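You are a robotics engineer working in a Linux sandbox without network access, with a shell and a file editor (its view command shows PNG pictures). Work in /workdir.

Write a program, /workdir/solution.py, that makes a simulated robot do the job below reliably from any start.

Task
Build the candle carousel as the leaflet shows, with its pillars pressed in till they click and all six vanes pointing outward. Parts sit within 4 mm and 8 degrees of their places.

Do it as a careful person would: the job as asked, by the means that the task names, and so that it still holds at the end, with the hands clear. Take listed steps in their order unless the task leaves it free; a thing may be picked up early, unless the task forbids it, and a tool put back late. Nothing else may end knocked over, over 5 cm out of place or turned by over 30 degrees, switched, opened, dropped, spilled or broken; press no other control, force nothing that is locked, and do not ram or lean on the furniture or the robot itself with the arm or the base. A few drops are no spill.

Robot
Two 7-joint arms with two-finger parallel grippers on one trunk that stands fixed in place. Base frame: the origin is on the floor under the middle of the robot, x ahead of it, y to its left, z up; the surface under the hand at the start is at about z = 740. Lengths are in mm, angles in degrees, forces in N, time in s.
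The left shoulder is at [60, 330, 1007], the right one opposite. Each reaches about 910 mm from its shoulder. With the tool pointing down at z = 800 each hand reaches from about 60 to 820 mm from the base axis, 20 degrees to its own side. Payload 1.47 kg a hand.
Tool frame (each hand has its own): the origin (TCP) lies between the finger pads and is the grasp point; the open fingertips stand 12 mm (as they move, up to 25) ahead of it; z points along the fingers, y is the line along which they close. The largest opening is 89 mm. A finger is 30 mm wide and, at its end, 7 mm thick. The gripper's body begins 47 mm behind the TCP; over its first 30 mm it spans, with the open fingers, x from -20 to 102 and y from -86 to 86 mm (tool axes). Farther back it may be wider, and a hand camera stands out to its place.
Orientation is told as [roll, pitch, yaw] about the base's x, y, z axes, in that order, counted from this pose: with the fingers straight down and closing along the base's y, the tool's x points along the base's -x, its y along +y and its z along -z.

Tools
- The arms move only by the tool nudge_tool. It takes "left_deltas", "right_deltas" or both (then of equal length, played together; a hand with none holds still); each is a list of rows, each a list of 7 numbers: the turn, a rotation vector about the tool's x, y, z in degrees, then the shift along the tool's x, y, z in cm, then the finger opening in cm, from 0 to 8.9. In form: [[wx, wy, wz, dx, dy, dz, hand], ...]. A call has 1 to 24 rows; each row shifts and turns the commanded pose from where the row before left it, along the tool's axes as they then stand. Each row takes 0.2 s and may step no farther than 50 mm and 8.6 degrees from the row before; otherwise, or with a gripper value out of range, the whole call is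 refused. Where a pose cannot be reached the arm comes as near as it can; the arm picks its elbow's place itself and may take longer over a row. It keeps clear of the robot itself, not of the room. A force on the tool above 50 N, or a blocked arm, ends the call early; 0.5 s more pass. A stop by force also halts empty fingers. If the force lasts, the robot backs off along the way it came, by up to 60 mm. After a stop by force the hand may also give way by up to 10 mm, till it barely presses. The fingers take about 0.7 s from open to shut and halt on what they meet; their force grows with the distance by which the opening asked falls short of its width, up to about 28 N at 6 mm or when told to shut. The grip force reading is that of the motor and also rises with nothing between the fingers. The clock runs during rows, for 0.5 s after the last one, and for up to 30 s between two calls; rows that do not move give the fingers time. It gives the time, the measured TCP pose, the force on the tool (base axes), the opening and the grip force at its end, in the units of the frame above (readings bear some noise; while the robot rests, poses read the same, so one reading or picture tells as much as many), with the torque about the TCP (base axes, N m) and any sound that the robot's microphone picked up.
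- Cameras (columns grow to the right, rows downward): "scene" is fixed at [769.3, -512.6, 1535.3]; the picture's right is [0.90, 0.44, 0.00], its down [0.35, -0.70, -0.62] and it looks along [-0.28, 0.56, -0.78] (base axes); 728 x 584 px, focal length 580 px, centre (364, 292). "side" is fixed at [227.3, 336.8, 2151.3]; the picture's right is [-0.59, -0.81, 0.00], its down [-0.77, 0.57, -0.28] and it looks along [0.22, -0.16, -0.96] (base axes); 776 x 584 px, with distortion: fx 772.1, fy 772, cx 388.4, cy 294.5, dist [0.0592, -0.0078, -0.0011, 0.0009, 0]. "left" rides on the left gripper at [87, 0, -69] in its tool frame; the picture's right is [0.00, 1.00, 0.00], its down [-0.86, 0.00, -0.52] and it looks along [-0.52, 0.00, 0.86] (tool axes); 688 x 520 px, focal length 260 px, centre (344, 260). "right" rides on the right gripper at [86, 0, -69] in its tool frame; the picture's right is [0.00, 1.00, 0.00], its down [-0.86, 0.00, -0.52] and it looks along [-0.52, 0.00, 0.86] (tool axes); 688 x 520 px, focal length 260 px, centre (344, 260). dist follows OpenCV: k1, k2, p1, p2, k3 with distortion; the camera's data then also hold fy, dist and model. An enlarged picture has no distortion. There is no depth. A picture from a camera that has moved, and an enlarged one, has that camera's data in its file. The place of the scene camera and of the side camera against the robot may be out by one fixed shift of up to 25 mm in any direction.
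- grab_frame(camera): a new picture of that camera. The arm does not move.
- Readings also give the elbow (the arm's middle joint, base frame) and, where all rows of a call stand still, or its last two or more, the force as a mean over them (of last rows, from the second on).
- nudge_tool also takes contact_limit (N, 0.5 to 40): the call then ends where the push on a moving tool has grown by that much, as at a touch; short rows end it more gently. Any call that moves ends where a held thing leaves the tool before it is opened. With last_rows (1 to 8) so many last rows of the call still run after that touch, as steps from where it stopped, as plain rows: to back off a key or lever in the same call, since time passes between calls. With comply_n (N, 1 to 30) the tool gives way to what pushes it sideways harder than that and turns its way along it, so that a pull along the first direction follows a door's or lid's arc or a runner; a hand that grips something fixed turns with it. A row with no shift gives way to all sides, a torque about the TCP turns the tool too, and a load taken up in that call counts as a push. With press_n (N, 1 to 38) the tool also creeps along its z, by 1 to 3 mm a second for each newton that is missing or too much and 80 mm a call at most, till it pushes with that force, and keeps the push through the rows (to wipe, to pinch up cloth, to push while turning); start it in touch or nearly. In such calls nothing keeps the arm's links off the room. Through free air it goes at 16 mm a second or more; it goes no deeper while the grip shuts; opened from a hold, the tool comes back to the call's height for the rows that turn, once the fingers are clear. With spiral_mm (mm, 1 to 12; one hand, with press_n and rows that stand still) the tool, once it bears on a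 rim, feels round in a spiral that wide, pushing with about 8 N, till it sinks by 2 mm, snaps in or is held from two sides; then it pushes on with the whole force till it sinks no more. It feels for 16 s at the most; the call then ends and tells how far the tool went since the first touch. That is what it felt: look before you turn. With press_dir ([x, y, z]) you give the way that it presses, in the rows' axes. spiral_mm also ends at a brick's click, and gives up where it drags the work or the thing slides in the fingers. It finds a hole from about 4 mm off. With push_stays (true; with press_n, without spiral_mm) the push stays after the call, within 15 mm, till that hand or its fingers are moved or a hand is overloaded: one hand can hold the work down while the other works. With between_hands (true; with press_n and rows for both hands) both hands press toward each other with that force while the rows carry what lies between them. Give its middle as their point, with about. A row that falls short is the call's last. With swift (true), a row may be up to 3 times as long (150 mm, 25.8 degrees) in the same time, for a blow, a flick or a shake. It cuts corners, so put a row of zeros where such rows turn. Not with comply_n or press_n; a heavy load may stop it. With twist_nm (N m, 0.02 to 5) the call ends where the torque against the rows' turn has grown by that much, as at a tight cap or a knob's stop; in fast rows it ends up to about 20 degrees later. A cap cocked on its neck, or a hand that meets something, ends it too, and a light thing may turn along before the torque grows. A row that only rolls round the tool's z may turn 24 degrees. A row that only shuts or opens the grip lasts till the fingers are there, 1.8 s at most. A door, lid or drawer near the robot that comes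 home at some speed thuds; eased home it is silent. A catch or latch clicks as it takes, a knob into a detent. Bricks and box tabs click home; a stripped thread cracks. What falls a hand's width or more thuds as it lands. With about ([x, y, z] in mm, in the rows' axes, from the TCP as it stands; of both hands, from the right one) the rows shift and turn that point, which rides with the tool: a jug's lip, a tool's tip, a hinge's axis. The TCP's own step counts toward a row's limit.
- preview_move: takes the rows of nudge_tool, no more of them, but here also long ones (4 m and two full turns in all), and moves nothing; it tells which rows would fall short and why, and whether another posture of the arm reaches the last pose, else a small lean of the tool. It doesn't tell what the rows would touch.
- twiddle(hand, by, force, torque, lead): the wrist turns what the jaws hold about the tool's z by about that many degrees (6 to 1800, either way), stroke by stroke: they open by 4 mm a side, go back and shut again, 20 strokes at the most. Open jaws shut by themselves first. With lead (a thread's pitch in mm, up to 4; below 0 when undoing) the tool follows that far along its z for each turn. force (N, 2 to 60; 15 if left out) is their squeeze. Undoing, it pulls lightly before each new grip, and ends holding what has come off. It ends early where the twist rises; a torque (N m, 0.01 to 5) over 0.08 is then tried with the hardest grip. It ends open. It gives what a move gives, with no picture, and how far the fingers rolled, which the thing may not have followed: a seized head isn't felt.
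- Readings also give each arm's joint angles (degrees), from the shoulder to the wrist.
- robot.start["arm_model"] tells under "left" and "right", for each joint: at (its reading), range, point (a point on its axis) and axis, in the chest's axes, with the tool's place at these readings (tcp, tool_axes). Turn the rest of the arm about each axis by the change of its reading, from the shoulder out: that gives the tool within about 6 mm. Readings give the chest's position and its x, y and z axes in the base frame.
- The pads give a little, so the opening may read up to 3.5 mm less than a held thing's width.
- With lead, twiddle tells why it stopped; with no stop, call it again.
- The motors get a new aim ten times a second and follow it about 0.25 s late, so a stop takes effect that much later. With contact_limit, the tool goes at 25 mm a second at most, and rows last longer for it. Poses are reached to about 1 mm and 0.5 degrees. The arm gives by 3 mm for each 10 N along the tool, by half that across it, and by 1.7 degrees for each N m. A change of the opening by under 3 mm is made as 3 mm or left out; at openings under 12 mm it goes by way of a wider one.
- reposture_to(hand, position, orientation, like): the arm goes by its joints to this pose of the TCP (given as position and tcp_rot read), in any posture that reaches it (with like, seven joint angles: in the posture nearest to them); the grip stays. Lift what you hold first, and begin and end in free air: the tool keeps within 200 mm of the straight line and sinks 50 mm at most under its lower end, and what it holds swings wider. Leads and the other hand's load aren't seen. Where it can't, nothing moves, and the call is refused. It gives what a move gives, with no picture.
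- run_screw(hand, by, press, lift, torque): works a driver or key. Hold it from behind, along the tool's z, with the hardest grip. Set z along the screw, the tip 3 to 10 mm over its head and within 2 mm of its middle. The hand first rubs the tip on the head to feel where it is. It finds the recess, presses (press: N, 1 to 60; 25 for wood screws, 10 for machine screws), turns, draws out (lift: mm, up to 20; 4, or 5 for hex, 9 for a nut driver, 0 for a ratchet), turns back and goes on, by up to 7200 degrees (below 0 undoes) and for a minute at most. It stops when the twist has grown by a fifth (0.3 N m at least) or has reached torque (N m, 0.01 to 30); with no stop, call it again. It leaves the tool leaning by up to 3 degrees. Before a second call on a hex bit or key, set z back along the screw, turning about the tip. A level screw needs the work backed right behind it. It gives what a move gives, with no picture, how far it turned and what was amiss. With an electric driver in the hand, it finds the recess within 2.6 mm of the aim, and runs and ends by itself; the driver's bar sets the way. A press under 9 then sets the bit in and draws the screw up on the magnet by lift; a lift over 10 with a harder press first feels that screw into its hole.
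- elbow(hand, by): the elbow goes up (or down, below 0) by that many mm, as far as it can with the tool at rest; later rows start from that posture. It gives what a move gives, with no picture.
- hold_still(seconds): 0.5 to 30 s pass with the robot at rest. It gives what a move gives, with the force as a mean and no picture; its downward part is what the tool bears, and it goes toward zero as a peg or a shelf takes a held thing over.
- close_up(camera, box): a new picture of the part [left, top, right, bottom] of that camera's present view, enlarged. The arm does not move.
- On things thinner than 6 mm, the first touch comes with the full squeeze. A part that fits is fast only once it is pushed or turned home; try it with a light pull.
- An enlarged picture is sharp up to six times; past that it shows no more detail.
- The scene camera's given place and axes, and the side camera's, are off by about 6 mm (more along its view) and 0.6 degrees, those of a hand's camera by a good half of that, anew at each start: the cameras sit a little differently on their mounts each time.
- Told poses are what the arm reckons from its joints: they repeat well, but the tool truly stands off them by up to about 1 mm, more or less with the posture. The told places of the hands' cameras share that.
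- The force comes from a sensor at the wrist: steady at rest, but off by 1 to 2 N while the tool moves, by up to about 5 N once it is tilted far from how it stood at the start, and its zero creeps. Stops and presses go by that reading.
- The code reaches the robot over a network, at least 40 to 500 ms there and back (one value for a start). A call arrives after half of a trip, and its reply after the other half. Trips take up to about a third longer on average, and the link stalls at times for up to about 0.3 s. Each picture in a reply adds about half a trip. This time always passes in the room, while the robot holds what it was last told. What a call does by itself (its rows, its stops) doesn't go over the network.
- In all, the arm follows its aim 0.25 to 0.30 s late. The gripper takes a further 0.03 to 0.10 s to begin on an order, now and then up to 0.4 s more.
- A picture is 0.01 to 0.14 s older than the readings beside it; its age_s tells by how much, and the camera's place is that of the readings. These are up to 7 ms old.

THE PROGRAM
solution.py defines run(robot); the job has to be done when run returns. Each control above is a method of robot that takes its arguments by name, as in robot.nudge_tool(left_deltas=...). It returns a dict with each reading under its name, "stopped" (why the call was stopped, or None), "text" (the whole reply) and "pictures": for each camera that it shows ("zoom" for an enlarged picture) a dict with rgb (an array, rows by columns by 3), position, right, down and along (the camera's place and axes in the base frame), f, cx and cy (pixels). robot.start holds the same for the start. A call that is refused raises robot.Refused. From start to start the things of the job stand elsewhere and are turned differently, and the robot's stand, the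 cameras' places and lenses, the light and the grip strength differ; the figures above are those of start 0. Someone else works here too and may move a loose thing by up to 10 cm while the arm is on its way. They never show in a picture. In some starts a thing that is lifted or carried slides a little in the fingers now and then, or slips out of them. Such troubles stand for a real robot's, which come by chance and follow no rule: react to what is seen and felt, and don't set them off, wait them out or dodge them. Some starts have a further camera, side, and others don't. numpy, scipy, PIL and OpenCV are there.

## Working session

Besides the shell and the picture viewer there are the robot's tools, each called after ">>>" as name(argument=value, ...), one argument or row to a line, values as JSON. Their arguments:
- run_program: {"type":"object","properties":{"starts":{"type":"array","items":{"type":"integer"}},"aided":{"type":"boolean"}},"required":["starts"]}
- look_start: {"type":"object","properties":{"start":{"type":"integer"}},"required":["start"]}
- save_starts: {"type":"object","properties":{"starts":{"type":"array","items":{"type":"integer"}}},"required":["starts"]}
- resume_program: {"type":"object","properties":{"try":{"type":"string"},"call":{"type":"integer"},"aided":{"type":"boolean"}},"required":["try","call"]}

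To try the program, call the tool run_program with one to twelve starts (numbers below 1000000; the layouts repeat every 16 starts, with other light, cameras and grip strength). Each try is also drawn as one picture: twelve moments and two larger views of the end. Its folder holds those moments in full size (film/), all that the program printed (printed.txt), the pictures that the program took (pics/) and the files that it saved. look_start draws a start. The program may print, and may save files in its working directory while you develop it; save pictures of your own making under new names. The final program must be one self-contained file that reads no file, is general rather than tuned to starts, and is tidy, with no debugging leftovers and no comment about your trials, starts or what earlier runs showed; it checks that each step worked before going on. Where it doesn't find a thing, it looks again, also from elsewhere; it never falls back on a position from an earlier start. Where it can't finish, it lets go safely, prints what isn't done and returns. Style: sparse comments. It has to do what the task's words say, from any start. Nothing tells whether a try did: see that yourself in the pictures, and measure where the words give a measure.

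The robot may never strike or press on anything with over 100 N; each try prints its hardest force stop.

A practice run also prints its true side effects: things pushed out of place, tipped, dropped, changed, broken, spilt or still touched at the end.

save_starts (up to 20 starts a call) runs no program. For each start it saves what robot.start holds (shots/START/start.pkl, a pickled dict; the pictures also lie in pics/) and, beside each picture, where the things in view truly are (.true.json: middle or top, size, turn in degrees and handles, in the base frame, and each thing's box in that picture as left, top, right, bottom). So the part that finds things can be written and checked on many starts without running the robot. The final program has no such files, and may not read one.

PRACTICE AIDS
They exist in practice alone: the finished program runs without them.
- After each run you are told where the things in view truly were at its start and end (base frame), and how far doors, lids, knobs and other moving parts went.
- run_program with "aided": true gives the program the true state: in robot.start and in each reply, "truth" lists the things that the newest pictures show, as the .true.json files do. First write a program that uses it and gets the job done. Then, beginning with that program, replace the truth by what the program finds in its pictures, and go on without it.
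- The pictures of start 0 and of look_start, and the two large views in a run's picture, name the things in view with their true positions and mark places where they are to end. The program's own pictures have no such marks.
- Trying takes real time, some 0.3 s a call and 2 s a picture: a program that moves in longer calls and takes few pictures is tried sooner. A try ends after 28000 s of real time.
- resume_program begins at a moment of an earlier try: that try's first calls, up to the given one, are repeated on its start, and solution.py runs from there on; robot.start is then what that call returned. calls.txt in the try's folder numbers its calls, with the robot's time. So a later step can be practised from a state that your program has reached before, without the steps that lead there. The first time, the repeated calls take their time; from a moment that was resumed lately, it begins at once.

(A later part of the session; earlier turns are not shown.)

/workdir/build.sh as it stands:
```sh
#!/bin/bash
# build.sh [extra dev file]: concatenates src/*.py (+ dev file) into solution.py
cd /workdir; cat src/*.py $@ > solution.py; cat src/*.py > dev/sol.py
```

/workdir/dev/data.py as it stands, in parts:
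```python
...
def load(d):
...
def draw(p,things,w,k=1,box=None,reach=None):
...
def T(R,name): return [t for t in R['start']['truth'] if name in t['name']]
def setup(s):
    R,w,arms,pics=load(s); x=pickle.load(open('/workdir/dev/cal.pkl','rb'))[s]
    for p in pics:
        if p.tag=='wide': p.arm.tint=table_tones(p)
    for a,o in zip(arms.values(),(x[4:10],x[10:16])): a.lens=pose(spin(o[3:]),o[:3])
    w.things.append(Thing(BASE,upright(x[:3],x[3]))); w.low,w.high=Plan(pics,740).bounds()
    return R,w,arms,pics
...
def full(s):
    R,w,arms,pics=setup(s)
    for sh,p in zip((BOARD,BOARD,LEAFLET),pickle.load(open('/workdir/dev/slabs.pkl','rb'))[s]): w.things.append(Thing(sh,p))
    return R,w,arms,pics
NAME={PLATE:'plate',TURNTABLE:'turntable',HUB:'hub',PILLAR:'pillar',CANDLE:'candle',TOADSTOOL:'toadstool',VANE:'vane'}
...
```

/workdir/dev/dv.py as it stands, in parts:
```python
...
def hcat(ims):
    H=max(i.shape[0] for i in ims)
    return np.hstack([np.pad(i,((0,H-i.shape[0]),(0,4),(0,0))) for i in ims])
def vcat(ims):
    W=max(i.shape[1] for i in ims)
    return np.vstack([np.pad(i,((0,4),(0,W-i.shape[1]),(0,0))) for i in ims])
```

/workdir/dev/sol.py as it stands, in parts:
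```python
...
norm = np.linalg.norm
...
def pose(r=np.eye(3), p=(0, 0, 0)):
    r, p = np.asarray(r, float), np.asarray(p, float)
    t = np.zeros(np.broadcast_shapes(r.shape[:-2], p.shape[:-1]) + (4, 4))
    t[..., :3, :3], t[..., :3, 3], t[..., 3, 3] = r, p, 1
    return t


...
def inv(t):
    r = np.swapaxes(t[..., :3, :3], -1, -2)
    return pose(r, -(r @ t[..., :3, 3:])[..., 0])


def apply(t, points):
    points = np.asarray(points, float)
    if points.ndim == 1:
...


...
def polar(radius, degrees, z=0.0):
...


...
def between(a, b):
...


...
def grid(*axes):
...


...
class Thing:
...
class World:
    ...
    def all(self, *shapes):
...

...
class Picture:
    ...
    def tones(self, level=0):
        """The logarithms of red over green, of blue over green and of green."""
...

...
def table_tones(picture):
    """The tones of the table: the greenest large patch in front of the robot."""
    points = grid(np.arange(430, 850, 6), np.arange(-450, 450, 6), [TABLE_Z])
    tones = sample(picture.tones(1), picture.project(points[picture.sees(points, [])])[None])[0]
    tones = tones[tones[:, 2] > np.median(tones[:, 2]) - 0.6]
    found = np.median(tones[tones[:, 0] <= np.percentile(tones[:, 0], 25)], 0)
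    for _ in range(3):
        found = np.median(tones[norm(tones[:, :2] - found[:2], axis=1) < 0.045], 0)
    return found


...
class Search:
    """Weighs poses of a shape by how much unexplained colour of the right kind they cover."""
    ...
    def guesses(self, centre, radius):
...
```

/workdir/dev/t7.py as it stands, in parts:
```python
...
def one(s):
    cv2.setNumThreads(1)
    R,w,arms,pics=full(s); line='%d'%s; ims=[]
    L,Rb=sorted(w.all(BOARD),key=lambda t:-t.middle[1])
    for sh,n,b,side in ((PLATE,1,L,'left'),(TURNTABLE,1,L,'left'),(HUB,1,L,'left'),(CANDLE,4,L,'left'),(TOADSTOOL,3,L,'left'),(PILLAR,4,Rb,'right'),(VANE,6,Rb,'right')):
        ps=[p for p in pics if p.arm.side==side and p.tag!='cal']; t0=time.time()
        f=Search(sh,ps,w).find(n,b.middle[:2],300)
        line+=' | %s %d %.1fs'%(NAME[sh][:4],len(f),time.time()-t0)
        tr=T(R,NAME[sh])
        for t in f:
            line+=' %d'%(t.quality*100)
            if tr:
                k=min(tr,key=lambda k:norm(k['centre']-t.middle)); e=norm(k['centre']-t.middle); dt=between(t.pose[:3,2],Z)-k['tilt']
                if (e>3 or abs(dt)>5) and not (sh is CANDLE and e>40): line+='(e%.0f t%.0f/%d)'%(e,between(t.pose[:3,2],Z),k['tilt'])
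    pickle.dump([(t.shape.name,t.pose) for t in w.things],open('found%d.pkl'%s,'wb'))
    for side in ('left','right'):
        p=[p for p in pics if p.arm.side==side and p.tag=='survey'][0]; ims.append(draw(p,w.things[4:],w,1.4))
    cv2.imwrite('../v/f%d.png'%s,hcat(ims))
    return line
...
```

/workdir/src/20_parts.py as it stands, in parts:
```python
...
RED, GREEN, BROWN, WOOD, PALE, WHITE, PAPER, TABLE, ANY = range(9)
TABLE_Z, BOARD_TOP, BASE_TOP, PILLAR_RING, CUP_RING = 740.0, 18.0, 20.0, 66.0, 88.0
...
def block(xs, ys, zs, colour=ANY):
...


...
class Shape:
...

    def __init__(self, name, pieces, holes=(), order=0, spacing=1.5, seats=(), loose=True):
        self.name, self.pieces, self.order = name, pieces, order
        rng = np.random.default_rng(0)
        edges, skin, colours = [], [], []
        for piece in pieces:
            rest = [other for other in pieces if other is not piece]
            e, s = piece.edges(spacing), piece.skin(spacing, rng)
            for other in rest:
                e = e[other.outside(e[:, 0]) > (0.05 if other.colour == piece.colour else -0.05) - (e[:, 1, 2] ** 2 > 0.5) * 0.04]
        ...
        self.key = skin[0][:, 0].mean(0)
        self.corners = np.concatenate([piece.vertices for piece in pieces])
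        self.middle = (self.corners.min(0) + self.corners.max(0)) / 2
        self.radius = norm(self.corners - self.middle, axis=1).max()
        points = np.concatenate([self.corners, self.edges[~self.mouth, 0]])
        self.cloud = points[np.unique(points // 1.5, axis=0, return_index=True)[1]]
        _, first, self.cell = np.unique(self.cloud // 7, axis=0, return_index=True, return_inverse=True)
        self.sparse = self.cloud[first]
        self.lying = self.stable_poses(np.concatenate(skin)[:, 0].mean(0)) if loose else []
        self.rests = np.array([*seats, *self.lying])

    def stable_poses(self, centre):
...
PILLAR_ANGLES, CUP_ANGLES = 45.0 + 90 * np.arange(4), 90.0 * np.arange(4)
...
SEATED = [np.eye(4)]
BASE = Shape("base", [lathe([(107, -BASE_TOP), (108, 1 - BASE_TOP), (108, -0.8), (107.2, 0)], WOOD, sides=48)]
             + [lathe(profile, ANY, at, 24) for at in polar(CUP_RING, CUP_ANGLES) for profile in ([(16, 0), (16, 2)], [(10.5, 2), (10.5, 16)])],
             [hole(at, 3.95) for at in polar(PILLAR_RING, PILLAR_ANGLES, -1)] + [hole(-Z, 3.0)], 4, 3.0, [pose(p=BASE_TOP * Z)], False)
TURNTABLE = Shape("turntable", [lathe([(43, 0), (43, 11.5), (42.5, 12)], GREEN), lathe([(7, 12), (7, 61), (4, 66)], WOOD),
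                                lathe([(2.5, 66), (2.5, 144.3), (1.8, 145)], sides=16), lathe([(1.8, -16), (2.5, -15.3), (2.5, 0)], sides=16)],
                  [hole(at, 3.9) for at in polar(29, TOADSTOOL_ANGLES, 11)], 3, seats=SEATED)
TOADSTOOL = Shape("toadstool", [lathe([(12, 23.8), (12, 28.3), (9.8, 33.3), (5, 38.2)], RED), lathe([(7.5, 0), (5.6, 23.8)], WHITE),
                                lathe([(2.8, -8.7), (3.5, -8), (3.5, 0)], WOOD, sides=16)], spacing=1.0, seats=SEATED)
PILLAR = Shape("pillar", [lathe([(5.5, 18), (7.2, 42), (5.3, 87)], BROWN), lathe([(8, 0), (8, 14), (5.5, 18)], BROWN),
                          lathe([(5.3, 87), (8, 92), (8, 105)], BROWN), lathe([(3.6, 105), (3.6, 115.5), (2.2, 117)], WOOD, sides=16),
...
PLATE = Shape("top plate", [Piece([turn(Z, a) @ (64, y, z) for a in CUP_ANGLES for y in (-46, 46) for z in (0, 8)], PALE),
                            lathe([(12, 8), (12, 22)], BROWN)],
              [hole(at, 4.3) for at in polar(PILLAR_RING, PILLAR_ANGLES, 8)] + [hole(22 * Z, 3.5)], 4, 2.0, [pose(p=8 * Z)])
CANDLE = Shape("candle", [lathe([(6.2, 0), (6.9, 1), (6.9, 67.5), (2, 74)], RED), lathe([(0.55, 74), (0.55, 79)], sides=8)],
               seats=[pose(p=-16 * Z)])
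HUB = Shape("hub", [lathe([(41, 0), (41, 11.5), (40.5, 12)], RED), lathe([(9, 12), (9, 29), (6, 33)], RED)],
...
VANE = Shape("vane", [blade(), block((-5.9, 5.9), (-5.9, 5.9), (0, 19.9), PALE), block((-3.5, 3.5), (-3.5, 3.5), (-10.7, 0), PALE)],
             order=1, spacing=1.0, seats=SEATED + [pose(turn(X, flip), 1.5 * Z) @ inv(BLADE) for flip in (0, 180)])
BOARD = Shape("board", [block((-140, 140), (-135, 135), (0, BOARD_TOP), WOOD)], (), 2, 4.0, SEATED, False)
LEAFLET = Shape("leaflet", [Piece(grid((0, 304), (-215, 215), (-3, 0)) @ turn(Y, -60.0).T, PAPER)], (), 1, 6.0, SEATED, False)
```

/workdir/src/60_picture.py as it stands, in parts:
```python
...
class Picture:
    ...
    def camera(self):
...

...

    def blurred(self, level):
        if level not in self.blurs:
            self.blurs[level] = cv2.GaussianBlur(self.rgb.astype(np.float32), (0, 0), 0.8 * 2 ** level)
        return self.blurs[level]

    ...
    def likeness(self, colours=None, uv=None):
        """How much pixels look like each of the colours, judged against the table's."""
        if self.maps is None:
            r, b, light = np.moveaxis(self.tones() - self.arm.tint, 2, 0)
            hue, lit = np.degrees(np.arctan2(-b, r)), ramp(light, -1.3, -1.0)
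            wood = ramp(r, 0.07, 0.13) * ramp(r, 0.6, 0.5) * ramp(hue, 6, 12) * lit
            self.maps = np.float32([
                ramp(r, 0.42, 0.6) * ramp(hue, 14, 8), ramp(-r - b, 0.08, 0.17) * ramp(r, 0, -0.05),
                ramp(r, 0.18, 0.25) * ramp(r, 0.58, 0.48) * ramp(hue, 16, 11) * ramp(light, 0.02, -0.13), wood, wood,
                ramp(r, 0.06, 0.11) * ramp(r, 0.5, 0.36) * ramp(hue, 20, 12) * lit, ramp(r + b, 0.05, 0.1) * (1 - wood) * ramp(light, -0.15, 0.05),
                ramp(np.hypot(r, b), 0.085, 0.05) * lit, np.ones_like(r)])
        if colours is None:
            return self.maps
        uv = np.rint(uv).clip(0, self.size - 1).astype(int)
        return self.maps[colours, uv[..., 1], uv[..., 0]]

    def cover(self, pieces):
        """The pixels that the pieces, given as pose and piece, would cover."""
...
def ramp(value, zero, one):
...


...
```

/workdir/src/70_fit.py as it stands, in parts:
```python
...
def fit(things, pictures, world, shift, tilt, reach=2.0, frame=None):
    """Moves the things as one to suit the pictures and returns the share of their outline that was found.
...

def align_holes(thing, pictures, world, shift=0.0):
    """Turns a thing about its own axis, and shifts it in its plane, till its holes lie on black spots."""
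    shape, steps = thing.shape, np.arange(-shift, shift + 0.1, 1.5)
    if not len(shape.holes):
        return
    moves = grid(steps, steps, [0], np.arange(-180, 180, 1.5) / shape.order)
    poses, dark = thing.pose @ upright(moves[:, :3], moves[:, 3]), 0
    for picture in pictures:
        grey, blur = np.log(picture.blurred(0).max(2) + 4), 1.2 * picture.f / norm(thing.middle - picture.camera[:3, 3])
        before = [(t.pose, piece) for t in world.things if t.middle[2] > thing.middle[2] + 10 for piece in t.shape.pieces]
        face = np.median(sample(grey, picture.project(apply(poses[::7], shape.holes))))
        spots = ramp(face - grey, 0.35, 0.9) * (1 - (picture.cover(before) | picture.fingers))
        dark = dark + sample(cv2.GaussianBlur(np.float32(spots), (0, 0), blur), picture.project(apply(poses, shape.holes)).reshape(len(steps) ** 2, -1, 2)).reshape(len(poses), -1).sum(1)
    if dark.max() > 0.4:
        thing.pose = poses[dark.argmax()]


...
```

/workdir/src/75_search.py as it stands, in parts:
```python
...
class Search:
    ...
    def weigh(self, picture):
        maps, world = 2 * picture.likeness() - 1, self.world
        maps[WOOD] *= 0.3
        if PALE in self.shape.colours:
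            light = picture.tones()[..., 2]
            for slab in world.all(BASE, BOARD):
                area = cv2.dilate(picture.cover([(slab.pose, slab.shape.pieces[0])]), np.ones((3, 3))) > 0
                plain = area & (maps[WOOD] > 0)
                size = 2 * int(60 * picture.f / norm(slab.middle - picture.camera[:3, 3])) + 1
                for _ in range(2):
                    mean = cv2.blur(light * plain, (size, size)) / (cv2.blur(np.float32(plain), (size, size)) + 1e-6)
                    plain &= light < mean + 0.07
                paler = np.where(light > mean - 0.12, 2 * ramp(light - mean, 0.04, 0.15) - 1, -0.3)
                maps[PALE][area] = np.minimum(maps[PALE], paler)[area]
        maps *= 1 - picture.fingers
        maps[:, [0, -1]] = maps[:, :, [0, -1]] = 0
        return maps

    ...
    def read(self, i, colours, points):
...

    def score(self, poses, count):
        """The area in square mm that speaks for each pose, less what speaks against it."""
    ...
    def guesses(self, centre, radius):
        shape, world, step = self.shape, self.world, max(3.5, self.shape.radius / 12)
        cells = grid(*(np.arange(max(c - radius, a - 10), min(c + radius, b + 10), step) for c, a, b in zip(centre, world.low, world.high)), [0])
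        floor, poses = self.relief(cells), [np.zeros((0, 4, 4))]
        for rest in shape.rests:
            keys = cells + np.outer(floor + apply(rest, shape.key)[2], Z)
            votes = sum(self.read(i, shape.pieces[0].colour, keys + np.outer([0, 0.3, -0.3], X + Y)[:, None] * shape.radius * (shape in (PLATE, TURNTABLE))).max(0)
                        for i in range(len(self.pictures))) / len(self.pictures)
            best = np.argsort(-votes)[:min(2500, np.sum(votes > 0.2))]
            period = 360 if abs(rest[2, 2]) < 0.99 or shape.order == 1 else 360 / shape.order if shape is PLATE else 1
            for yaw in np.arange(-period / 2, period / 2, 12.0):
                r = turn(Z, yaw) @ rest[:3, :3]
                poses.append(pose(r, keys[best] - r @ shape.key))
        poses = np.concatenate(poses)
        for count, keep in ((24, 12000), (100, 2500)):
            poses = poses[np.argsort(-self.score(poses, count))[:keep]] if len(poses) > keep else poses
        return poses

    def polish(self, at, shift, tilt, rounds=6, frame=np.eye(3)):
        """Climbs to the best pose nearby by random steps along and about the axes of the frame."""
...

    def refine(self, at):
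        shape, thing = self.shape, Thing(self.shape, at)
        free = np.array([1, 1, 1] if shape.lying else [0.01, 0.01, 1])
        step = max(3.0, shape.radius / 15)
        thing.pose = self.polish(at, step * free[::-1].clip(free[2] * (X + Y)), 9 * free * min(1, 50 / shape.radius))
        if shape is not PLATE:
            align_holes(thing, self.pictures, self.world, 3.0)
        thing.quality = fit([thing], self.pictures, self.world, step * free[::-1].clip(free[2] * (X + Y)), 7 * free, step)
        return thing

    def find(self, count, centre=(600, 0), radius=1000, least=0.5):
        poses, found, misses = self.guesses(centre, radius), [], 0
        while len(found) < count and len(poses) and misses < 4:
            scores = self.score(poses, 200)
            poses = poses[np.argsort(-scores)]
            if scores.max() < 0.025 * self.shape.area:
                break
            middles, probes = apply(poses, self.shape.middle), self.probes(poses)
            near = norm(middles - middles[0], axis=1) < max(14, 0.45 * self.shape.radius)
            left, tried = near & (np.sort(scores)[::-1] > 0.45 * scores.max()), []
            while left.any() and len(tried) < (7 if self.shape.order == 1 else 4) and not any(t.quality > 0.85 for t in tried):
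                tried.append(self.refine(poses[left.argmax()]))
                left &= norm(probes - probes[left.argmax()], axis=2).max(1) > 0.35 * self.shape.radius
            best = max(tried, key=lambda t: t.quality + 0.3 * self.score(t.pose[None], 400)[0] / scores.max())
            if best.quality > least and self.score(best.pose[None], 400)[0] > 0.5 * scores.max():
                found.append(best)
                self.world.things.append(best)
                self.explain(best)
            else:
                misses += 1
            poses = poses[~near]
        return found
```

View /workdir/v/a.png

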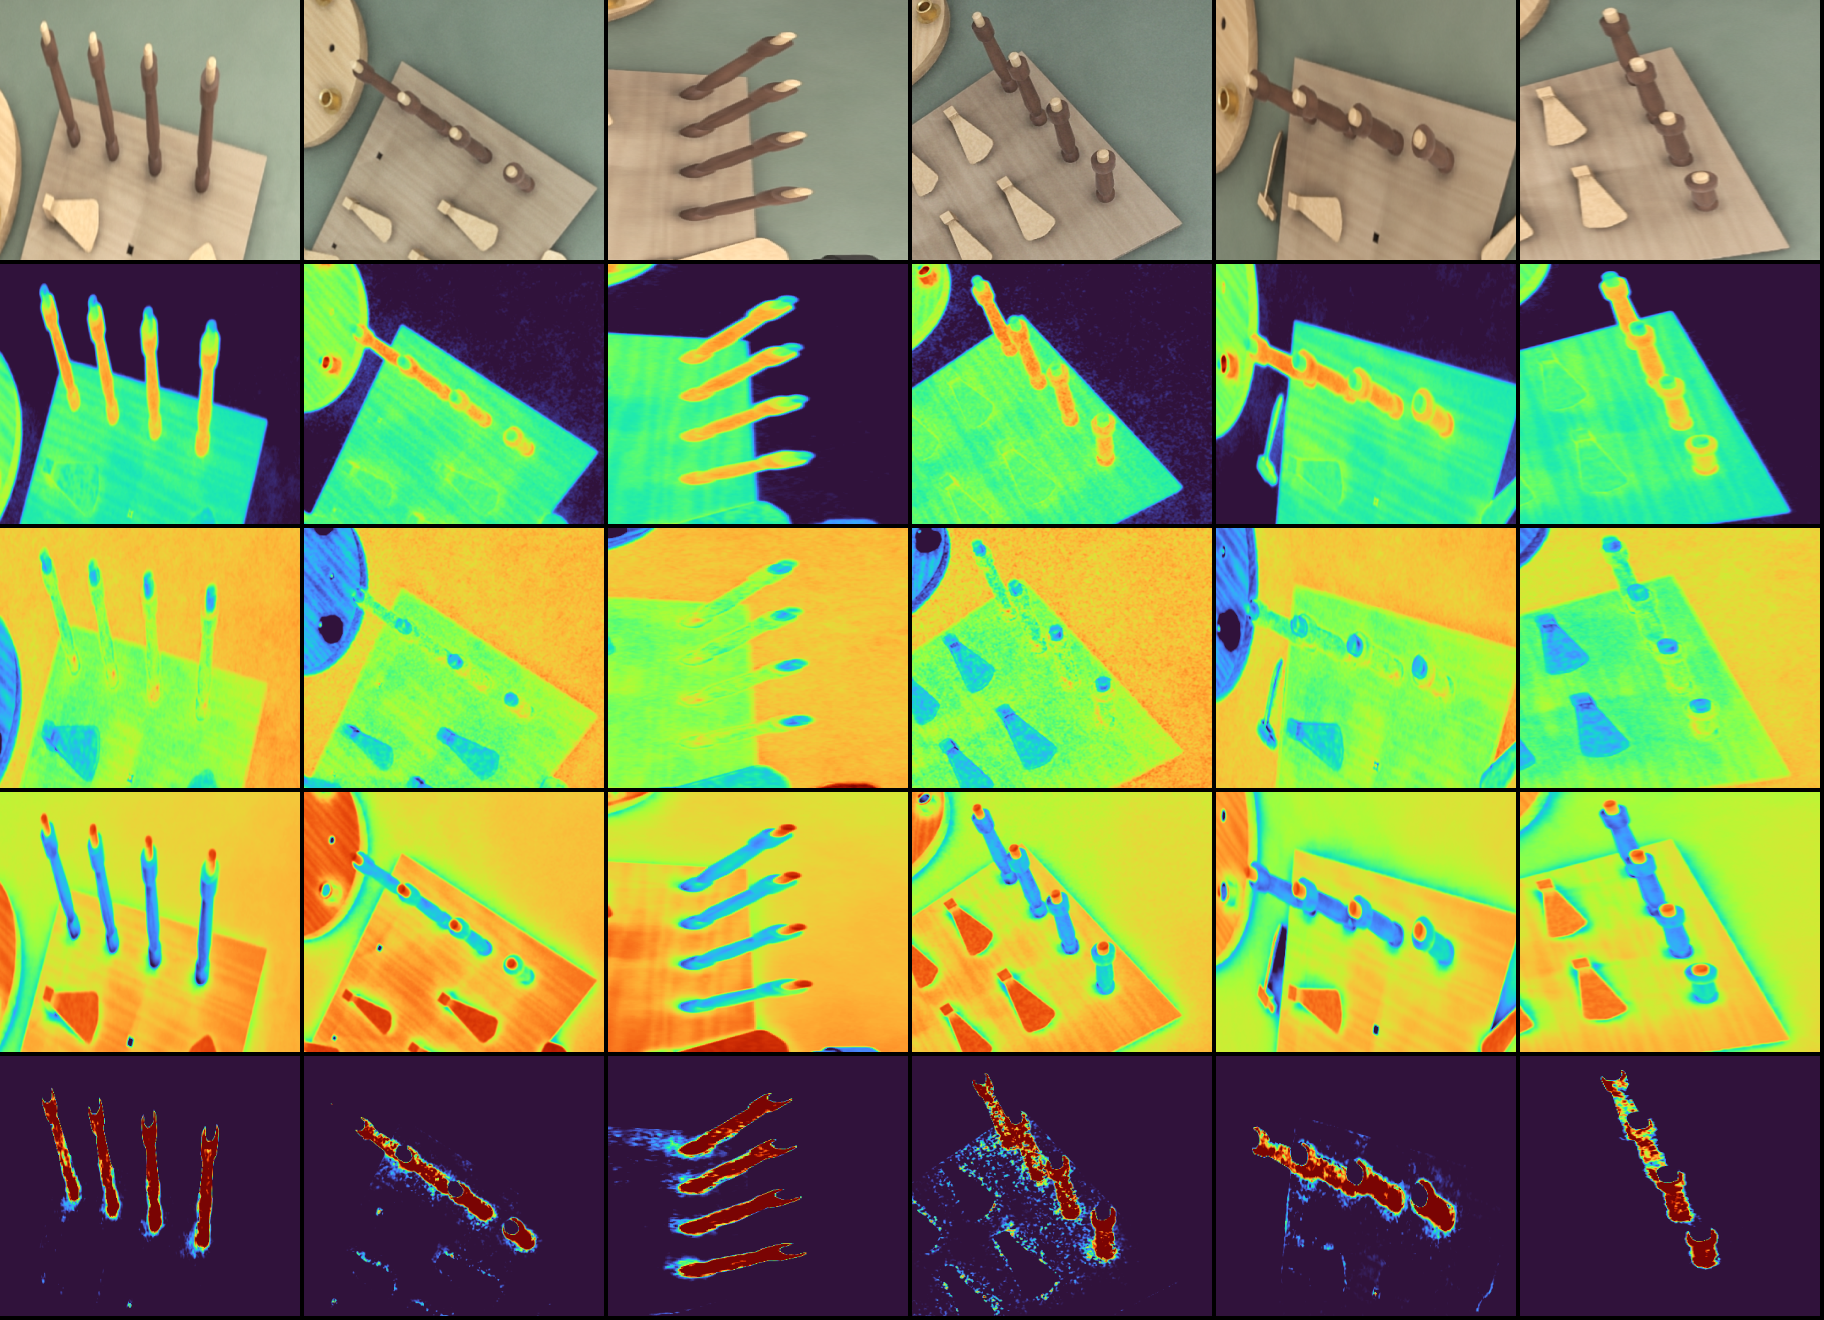

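```bash
cd /workdir && python - <<'EOF'
s=open('src/75_search.py').read()
s=s.replace('''        maps *= 1 - picture.fingers
''','''        maps[BROWN:] *= picture.cover([(np.eye(4), block(*np.c_[world.low + 4, world.high - 4], (world.table - 1, world.table)))])
        maps *= 1 - picture.fingers
''')
s=s.replace("t.quality + 0.3 * self.score(t.pose[None], 400)[0] / scores.max())","t.quality + 0.3 * self.score(t.pose[None], 400)[0] / scores.max() + 0.15 * (t.pose[2, 2] > 0))")
open('src/75_search.py','w').write(s)
s=open('src/60_picture.py').read()
s=s.replace("ramp(r, 0.18, 0.25) * ramp(r, 0.58, 0.48) * ramp(hue, 16, 11)","ramp(r, 0.22, 0.28) * ramp(r, 0.58, 0.48) * ramp(hue, 20, 14)")
open('src/60_picture.py','w').write(s)
s=open('src/20_parts.py').read()
s=s.replace("seats=(), loose=True):","seats=(), lies=20.0):")
s=s.replace("self.lying = self.stable_poses(np.concatenate(skin)[:, 0].mean(0)) if loose else []",
 "self.lying = [rest for rest in self.stable_poses(np.concatenate(skin)[:, 0].mean(0)) if apply(rest, self.middle)[2] < lies]")
s=s.replace("[pose(p=BASE_TOP * Z)], False)","[pose(p=BASE_TOP * Z)], 0)").replace("SEATED, False)","SEATED, 0)")
s=s.replace("TOADSTOOL_ANGLES, 11)], 3, seats=SEATED)","TOADSTOOL_ANGLES, 11)], 3, seats=SEATED, lies=78)")
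s=s.replace("spacing=1.0, seats=SEATED)\nPILLAR","spacing=1.0, seats=SEATED, lies=30)\nPILLAR")
s=s.replace("seats=[pose(p=-16 * Z)])","seats=[pose(p=-16 * Z)], lies=45)")
open('src/20_parts.py','w').write(s)
s=open('src/70_fit.py').read()
s=s.replace('''def align_holes''','''def register(picture, anchors, world):
    """Corrects the place from which a picture was taken by things whose poses are known."""
    poses = [thing.pose for thing in anchors]
    if fit(anchors, [picture], world, 0.8, 0.3, 3.0, picture.camera) > 0.4:
        picture.told = poses[0] @ inv(anchors[0].pose) @ picture.told
    for thing, at in zip(anchors, poses):
        thing.pose = at


def align_holes''')
open('src/70_fit.py','w').write(s)
EOF
./build.sh; cd dev; python - <<'EOF'
s=open('t7.py').read()
s=s.replace("    for sh,n,b,side in","    for p in pics:\n        if p.tag!='cal': register(p,w.all(BASE,BOARD),w)\n    for sh,n,b,side in",1)
open('t7.py','w').write(s)
EOF
python -c "
from data import *
for sh in NAME: print(sh.name,[(round(between(r[:3,2],Z)),round(apply(r,sh.middle)[2])) for r in sh.rests])"
export OPENBLAS_NUM_THREADS=1; time python t7.py 0 1 2 3
```

```text
top plate [(0, 19), (165, 14), (168, 13), (0, 11), (180, 11)]
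turntable [(0, 64), (21, 76), (107, 26)]
hub [(149, 17), (0, 16), (180, 16)]
pillar [(0, 52), (90, 8)]
candle [(0, 24), (90, 7), (180, 40), (0, 40)]
toadstool [(0, 15), (79, 10), (0, 23), (180, 23)]
vane [(0, 6), (30, -3), (150, 6), (90, 12), (90, 12), (37, 7), (148, 11), (66, 10), (76, 11)]
0 | plat 1 1.3s 90 | turn 1 1.2s 77 | hub 1 1.2s 83 | cand 4 0.9s 80(e4 t1/0) 88 87 86 | toad 3 0.8s 85 84 86 | pill 4 0.8s 81 76 78 80 | vane 6 9.2s 83 83 84 78 81 84
1 | plat 1 1.6s 93(e14 t180/0) | turn 1 1.3s 70 | hub 1 1.2s 83 | cand 4 1.0s 84 86 88 88 | toad 3 0.6s 89 85 89 | pill 4 1.1s 80 77 81 61 | vane 6 7.9s 85 85 83 82 87 77
2 | plat 0 2.7s | turn 1 1.2s 59(e5 t4/0) | hub 1 1.0s 78 | cand 4 1.4s 75 76 71(e3 t1/0) 77 | toad 3 1.2s 68(e3 t18/0) 70(e5 t20/0) 71 | pill 4 0.9s 83 79 73 81 | vane 5 6.3s 86 87 85 89 84
3 | plat 1 1.8s 68(e18 t177/0) | turn 1 1.2s 63(e6 t4/0) | hub 1 1.2s 71 | cand 4 1.5s 71(e6 t1/0) 82 82(e4 t0/0) 83 | toad 3 1.5s 73 77 72 | pill 4 0.9s 85 86 80 81 | vane 6 4.1s 85 88 85 87 87 88
real	0m33.236s
user	1m1.911s
sys	0m1.187s
```

View /workdir/v/f2.png

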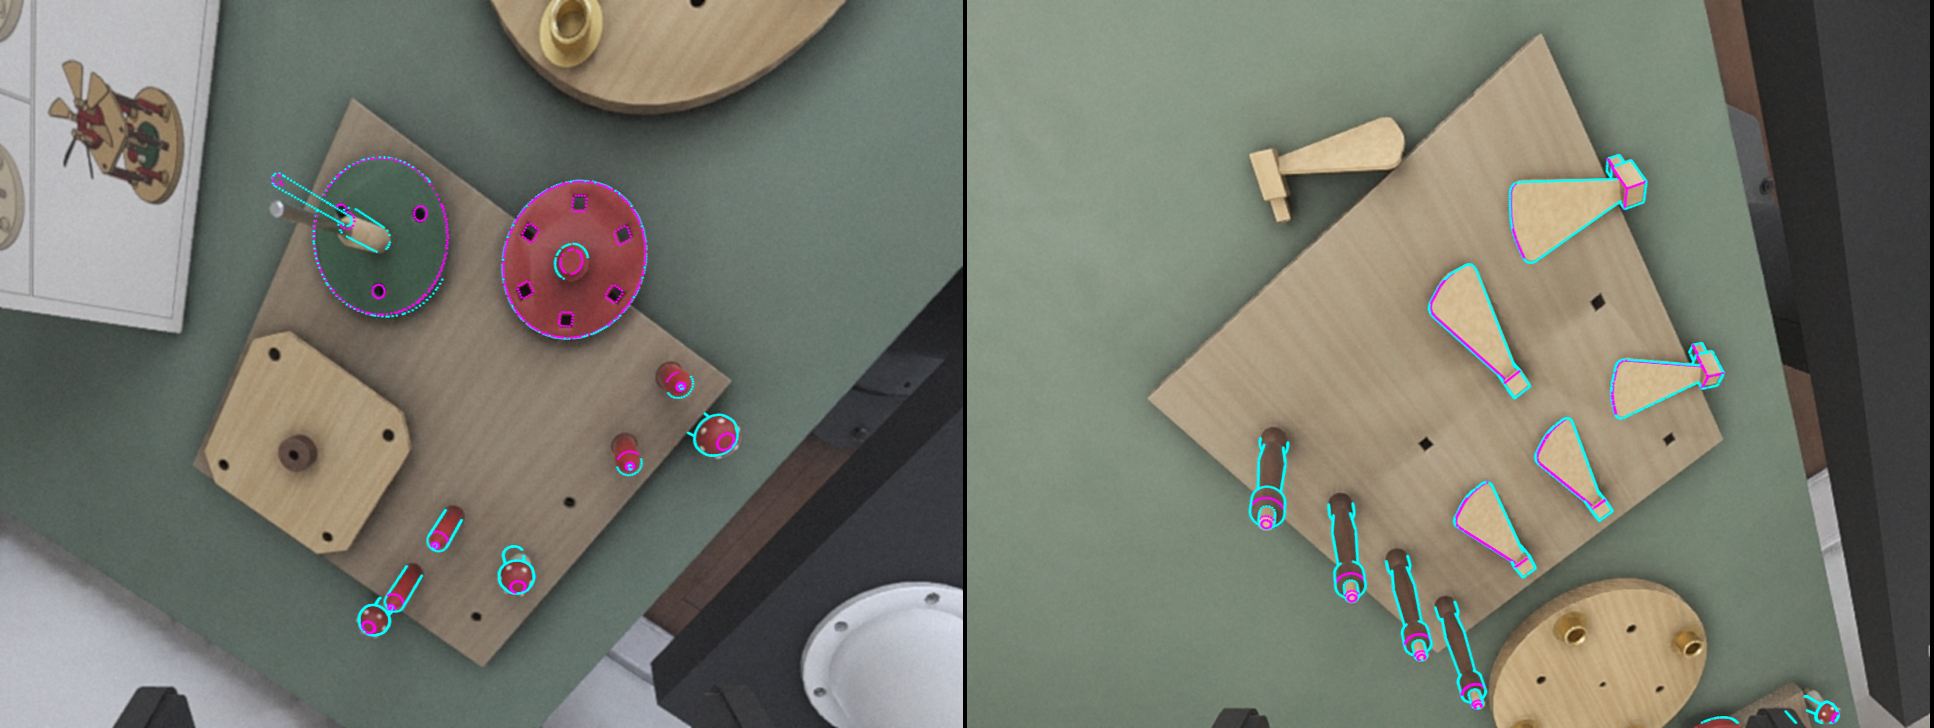

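```bash
cd /workdir && python - <<'EOF'
s=open('src/75_search.py').read()
s=s.replace("light = picture.tones()[..., 2]\n","light = picture.tones() @ np.float32([0, -2, 1])\n")
s=s.replace('''                size = 2 * int(60 * picture.f''','''                size = 2 * int(80 * picture.f''')
s=s.replace('''                for _ in range(2):
                    mean''','''                for _ in range(3):
                    mean''').replace("plain &= light < mean + 0.07","plain &= light < mean + 0.09").replace("2 * ramp(light - mean, 0.04, 0.15) - 1, -0.3)","2 * ramp(light - mean, 0.06, 0.2) - 1, -0.3)").replace("np.where(light > mean - 0.12,","np.where(light > mean - 0.15,")
a=s.index("    def refine"); b=s.index("    def find")
s=s[:a]+'''    def refine(self, at):
        """The thing as it would rest there, unless a pose free of the surface suits the pictures clearly better."""
        shape, step, both = self.shape, max(3.0, self.shape.radius / 15), []
        for free, bonus in ((np.array([0.06, 0.06, 1]), 0.07), (np.ones(3), 0)):
            thing, shift = Thing(shape, at), step * np.array([1, 1, max(free[0], 0.15)])
            thing.pose = self.polish(at, shift * (1, 1, free[0]), 9 * free * min(1, 50 / shape.radius))
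            if shape is not PLATE:
                align_holes(thing, self.pictures, self.world, 3.0)
            thing.quality = fit([thing], self.pictures, self.world, shift, 7 * free, step) + bonus
            both.append(thing)
            if thing.quality > 0.9:
                break
        return max(both, key=lambda t: t.quality)

'''+s[b:]
s=s.replace("not any(t.quality > 0.85 for t in tried)","not any(t.quality > 0.88 and t.pose[2, 2] > -0.5 for t in tried)")
open('src/75_search.py','w').write(s)
EOF
./build.sh; cd dev; export OPENBLAS_NUM_THREADS=1; time python t7.py
```

```text
0 | plat 1 1.3s 97 | turn 1 2.3s 84 | hub 1 0.9s 89 | cand 4 1.0s 91 95 93 88 | toad 3 0.6s 91 91 92 | pill 4 1.4s 88 83 84 87 | vane 6 7.5s 89 89 88 78 87 87
1 | plat 1 1.3s 96 | turn 1 2.3s 87 | hub 1 0.9s 88 | cand 4 0.9s 90 91 91 90 | toad 3 0.7s 96 91 96 | pill 4 1.8s 87 84 87 81 | vane 6 5.2s 91 88 89 94 88 76
2 | plat 1 2.2s 87 | turn 1 2.2s 80 | hub 1 2.1s 86 | cand 4 2.4s 82 85 80 81 | toad 3 1.4s 88 77 81 | pill 4 1.3s 90 87 86 89 | vane 6 3.5s 93 90 94 95 90 78
3 | plat 1 2.5s 82 | turn 1 2.2s 79 | hub 1 2.0s 77 | cand 4 1.7s 88 82 91 88 | toad 3 2.4s 81 83 79 | pill 4 1.2s 91 93 89 88 | vane 6 5.4s 92 92 86 87 92 94
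4 | plat 1 1.8s 91 | turn 1 2.2s 86 | hub 1 2.1s 86 | cand 4 1.3s 91 91 88 84 | toad 3 1.3s 82 91 90 | pill 4 1.4s 83 83 82 80 | vane 6 7.1s 86 90 91 87 89 89
5 | plat 1 2.4s 71(e3 t0/0) | turn 1 2.2s 72(e4 t1/0) | hub 1 2.0s 67 | cand 4 2.3s 69 71 60(e4 t1/0) 70 | toad 3 1.7s 62 56(e3 t80/79) 63(e6 t3/0) | pill 4 1.3s 87 88 91 89 | vane 6 8.2s 82 91 87 93 87 93
6 | plat 1 1.5s 90 | turn 1 2.1s 83 | hub 1 2.0s 83 | cand 4 2.1s 84(e3 t0/0) 84(e3 t1/0) 82 79 | toad 3 1.5s 84 87 80 | pill 4 1.3s 88 88 90 87 | vane 6 3.8s 92 91 95 95 93 86
7 | plat 1 1.3s 91 | turn 1 2.1s 82 | hub 1 2.0s 86 | cand 4 1.9s 82 89 87 86 | toad 2 1.1s 86 86 | pill 4 0.8s 96 95 94 95 | vane 6 2.8s 96 95 95 96 92 94
8 | plat 1 1.3s 94 | turn 1 2.3s 85 | hub 1 2.1s 87 | cand 4 1.5s 90 87 90 87 | toad 3 0.6s 90 90 93 | pill 4 0.9s 92 94 91 92 | vane 6 4.4s 91 94 91 94 94 95
9 | plat 1 1.3s 93 | turn 1 2.2s 86 | hub 1 2.0s 85 | cand 4 1.3s 92 88 91 85 | toad 3 1.5s 91 87 86 | pill 4 1.4s 86 89 89 89 | vane 5 2.6s 92 91 91 93 93
10 | plat 1 2.2s 87 | turn 1 2.2s 79 | hub 1 2.0s 84 | cand 4 2.1s 84 87 83 83 | toad 3 2.2s 86 83 79 | pill 4 0.9s 95 94 94 93 | vane 6 3.4s 94 93 89(e1 t30/35) 95 97 96
11 | plat 1 1.2s 94 | turn 1 2.1s 86 | hub 1 2.0s 87 | cand 4 2.1s 89(e3 t0/0) 87 85(e3 t0/0) 82 | toad 3 1.0s 89 91 87 | pill 4 0.8s 93 94 90 90 | vane 5 2.8s 91 95 95 94 95
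12 | plat 1 2.1s 84 | turn 1 2.2s 79 | hub 1 2.1s 83 | cand 4 2.4s 84 84 80 77 | toad 2 1.5s 79 80 | pill 4 1.4s 89 85 90 88 | vane 6 3.6s 93 88 90 94 71 81
13 | plat 1 1.3s 97 | turn 1 0.8s 89 | hub 1 0.9s 88 | cand 4 1.2s 89 94 89 89 | toad 3 0.7s 89 94 95 | pill 4 1.1s 90 90 86 86 | vane 6 6.3s 93 88 89 82 94 86
14 | plat 1 2.3s 85 | turn 1 2.2s 81 | hub 1 2.1s 81 | cand 4 2.4s 86(e3 t0/0) 84 80 79 | toad 3 2.1s 82 78 84 | pill 4 1.1s 95 90 96 88 | vane 6 3.1s 93 91 95 95 92 89
15 | plat 1 1.5s 93 | turn 1 0.8s 89 | hub 1 0.9s 89 | cand 4 1.0s 94 91 92 91 | toad 3 0.6s 94 92 95 | pill 4 1.5s 88 86 83 89 | vane 6 3.7s 89 90 90 89 88 90
real	2m9.040s
user	4m8.601s
sys	0m3.503s
```

```bash
cd /workdir/dev && cat > t8.py <<'EOF'
from data import *
rows=[]
for s,sh,side in ((7,TOADSTOOL,'left'),(12,TOADSTOOL,'left'),(9,VANE,'right'),(11,VANE,'right')):
    R,w,arms,pics=full(s)
    for p in pics:
        if p.tag!='cal': register(p,w.all(BASE,BOARD),w)
    by={x.name:x for x in NAME}
    found=[Thing(by[n],p) for n,p in pickle.load(open('found%d.pkl'%s,'rb'))[4:]]
    k=max(T(R,NAME[sh]),key=lambda k:min(norm(t.middle-k['centre']) for t in found)); c=np.array(k['centre'],float)
    w.things+=found
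    ps=[p for p in pics if p.arm.side==side and p.tag!='cal']
    S=Search(sh,ps,w); g=S.guesses(c[:2],50); sc=S.score(g,200) if len(g) else np.zeros(1)
    print(s,k['centre'],k['tilt'],len(g),sc.max(),0.025*sh.area,w.low,w.high)
    f=[S.refine(g[i]) for i in np.argsort(-sc)[[0,3,10]]] if len(g) else []
    print([(round(t.quality,2),round(between(t.pose[:3,2],Z)),S.score(t.pose[None],400).round()) for t in f])
    box=c+grid((-35,35),(-35,35),(-12,20))
    ims=[draw(p,f[:1],w,230,box) for p in ps]
    for p,e in zip(ps,S.evidence):
        keep=p.rgb; p.rgb=cv2.applyColorMap(np.uint8(127+127*e[sh.pieces[0].colour]),cv2.COLORMAP_TURBO)[...,::-1]; ims.append(draw(p,[],w,230,box)); p.rgb=keep
    rows.append(hcat(ims))
cv2.imwrite('../v/a.png',vcat(rows))
EOF
python t8.py
```

```text
7 [275.0, 399.0, 763.0] 180 434 -97.75870525634723 70.8 [ 272. -484.] [1068.  712.]
[(np.float64(0.44), 80, array([-88.])), (np.float64(0.4), 80, array([-93.])), (np.float64(0.35), 115, array([23.]))]
12 [384.0, 615.0, 763.0] 180 498 63.445554292583445 70.8 [ 320. -484.] [1120.  712.]
[(np.float64(0.85), 179, array([280.])), (np.float64(0.26), 81, array([-46.])), (np.float64(0.27), 80, array([-42.]))]
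9 [339.0, -58.0, 752.0] 90 2500 530.5280820560655 130.4 [ 272. -484.] [1064.  716.]
[(np.float64(0.91), 90, array([623.])), (np.float64(0.79), 88, array([610.])), (np.float64(0.9), 90, array([622.]))]
11 [393.0, -37.0, 752.0] 90 2500 509.4489906835918 130.4 [ 320. -480.] [1108.  712.]
[(np.float64(0.89), 91, array([579.])), (np.float64(0.57), 66, array([469.])), (np.float64(0.82), 90, array([581.]))]
```

View /workdir/v/a.png

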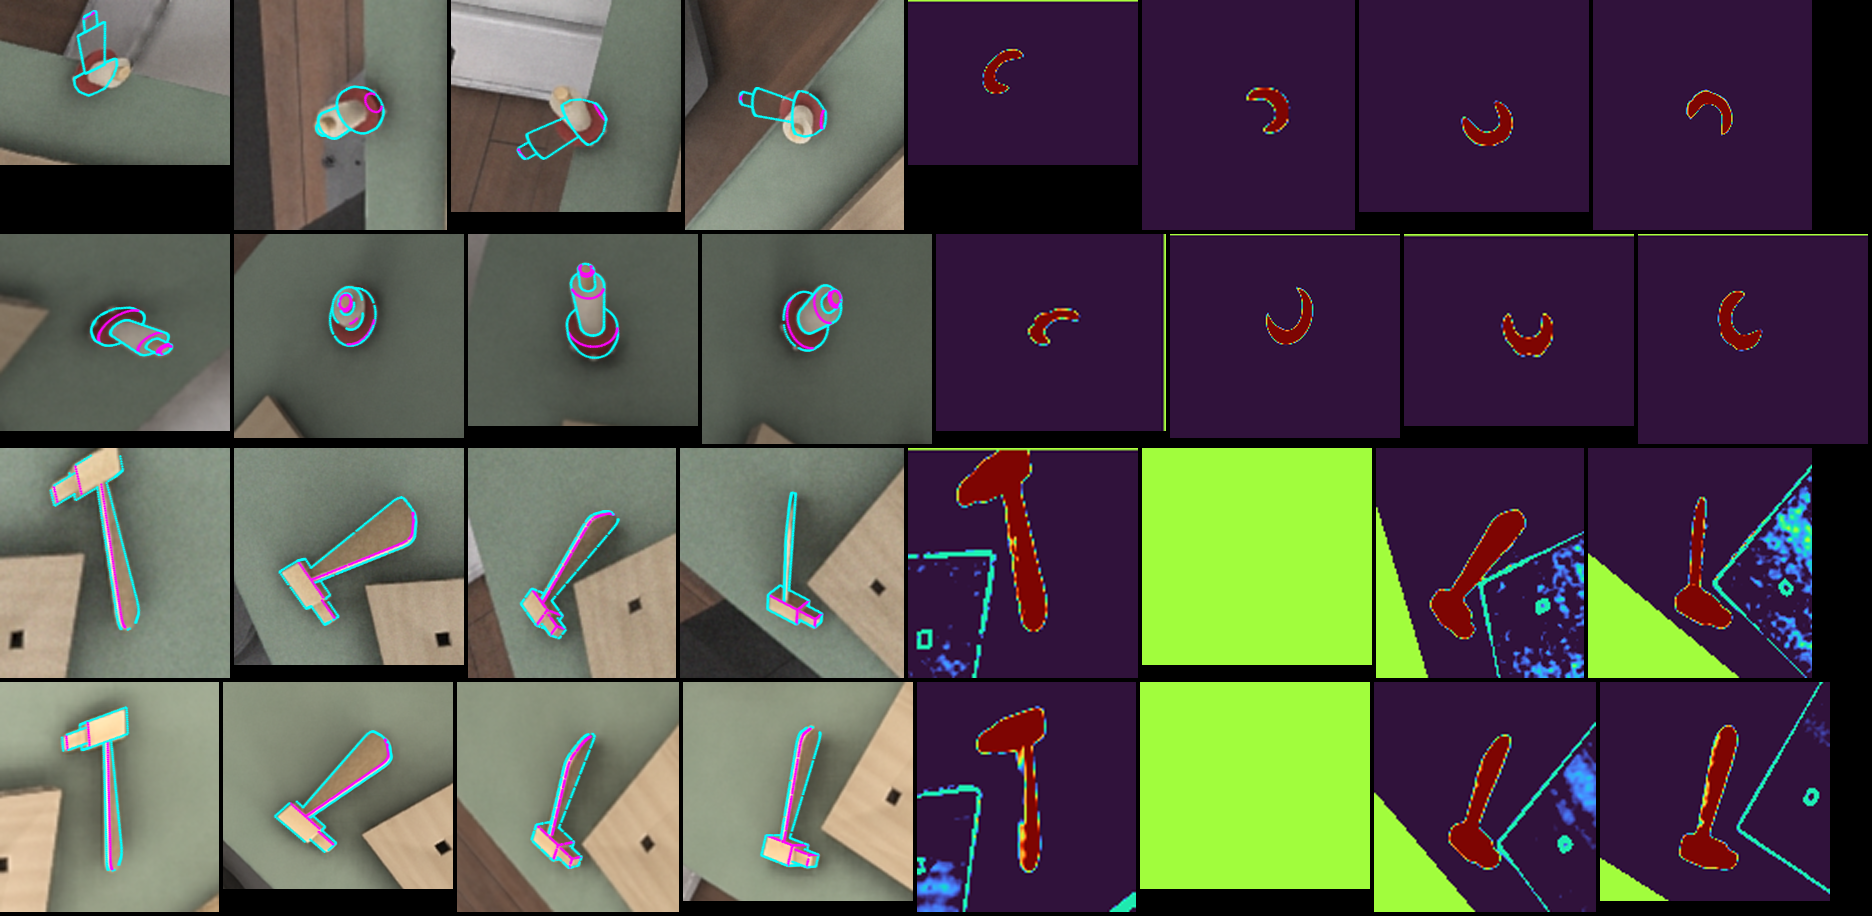

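```bash
cd /workdir && python - <<'EOF'
s=open('src/75_search.py').read()
s=s.replace('''        maps[BROWN:] *= picture.cover([(np.eye(4), block(*np.c_[world.low + 4, world.high - 4], (world.table - 1, world.table)))])
''','''        ground = picture.ground(world.table)
        maps[BROWN:] *= np.all((ground > world.low + 4) & (ground < world.high - 4), 2)
        maps = np.maximum(maps, maps[np.unique(self.shape.colours)].max(0) - 1)
''')
s=s.replace('''            votes = sum(self.read(i, shape.pieces[0].colour, keys + np.outer([0, 0.3, -0.3], X + Y)[:, None] * shape.radius * (shape in (PLATE, TURNTABLE))).max(0)
                        for i in range(len(self.pictures))) / len(self.pictures)
''','''            around = keys + polar(np.ptp(shape.pieces[0].vertices[:, 1]) * 0.3 * (shape is not VANE), CUP_ANGLES)[:, None]
            votes = np.mean([self.read(i, shape.pieces[0].colour, around).clip(0, 1).mean(0) ** 0.3 for i in range(len(self.pictures))], 0) * 2 - 1
''').replace("np.sum(votes > 0.2)","np.sum(votes > -0.3)")
open('src/75_search.py','w').write(s)
s=open('src/60_picture.py').read()
s=s.replace('''    def blurred(''','''    def ground(self, height):
        """For each pixel, where its ray meets the level plane."""
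        rays = np.insert((grid(*map(np.arange, self.size)) - self.centre) / self.f, 2, 1, axis=1) @ self.camera[:3, :3].T
        points = self.camera[:2, 3] + rays[:, :2] * (height - self.camera[2, 3]) / np.minimum(rays[:, 2:], -1e-6)
        return np.swapaxes(points.reshape(*self.size, 2), 0, 1)

    def blurred(''')
open('src/60_picture.py','w').write(s)
EOF
./build.sh; cd dev; export OPENBLAS_NUM_THREADS=1; time python t7.py 7 12 9 11 1 5 | sed 's/ [0-9.]*s / /g'
```

```text
7 | plat 1 92 | turn 1 82 | hub 1 86 | cand 4 82 89 87 86 | toad 3 86 87 89 | pill 4 95 95 96 95 | vane 6 96 95 95 96 92 94
12 | plat 1 84 | turn 1 79 | hub 1 83 | cand 4 84 84 80 77 | toad 3 79 80 84 | pill 4 88 84 90 88 | vane 6 93 88 90 94 71 79
9 | plat 1 93 | turn 1 86 | hub 1 85 | cand 4 92 88 91 85 | toad 3 92 86 86 | pill 4 86 89 88 89 | vane 6 92 91 93 91 94 89
11 | plat 1 94 | turn 1 86 | hub 1 87 | cand 4 89(e3 t0/0) 87 85(e3 t0/0) 82 | toad 3 88 88 91 | pill 4 94 93 89 90 | vane 6 94 90 90 93 93 89
1 | plat 1 96 | turn 1 88 | hub 1 88 | cand 4 90 91 91 90 | toad 3 96 91 95 | pill 4 87 84 81 87 | vane 6 91 89 88 94 89 77
5 | plat 1 72(e3 t0/0) | turn 1 72(e4 t1/0) | hub 1 67 | cand 4 69 71 60(e4 t1/0) 70 | toad 3 62 57 63(e6 t3/0) | pill 4 86 87 90 89 | vane 6 82 91 87 93 87 93
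real	0m59.926s
user	1m46.698s
sys	0m1.835s
```

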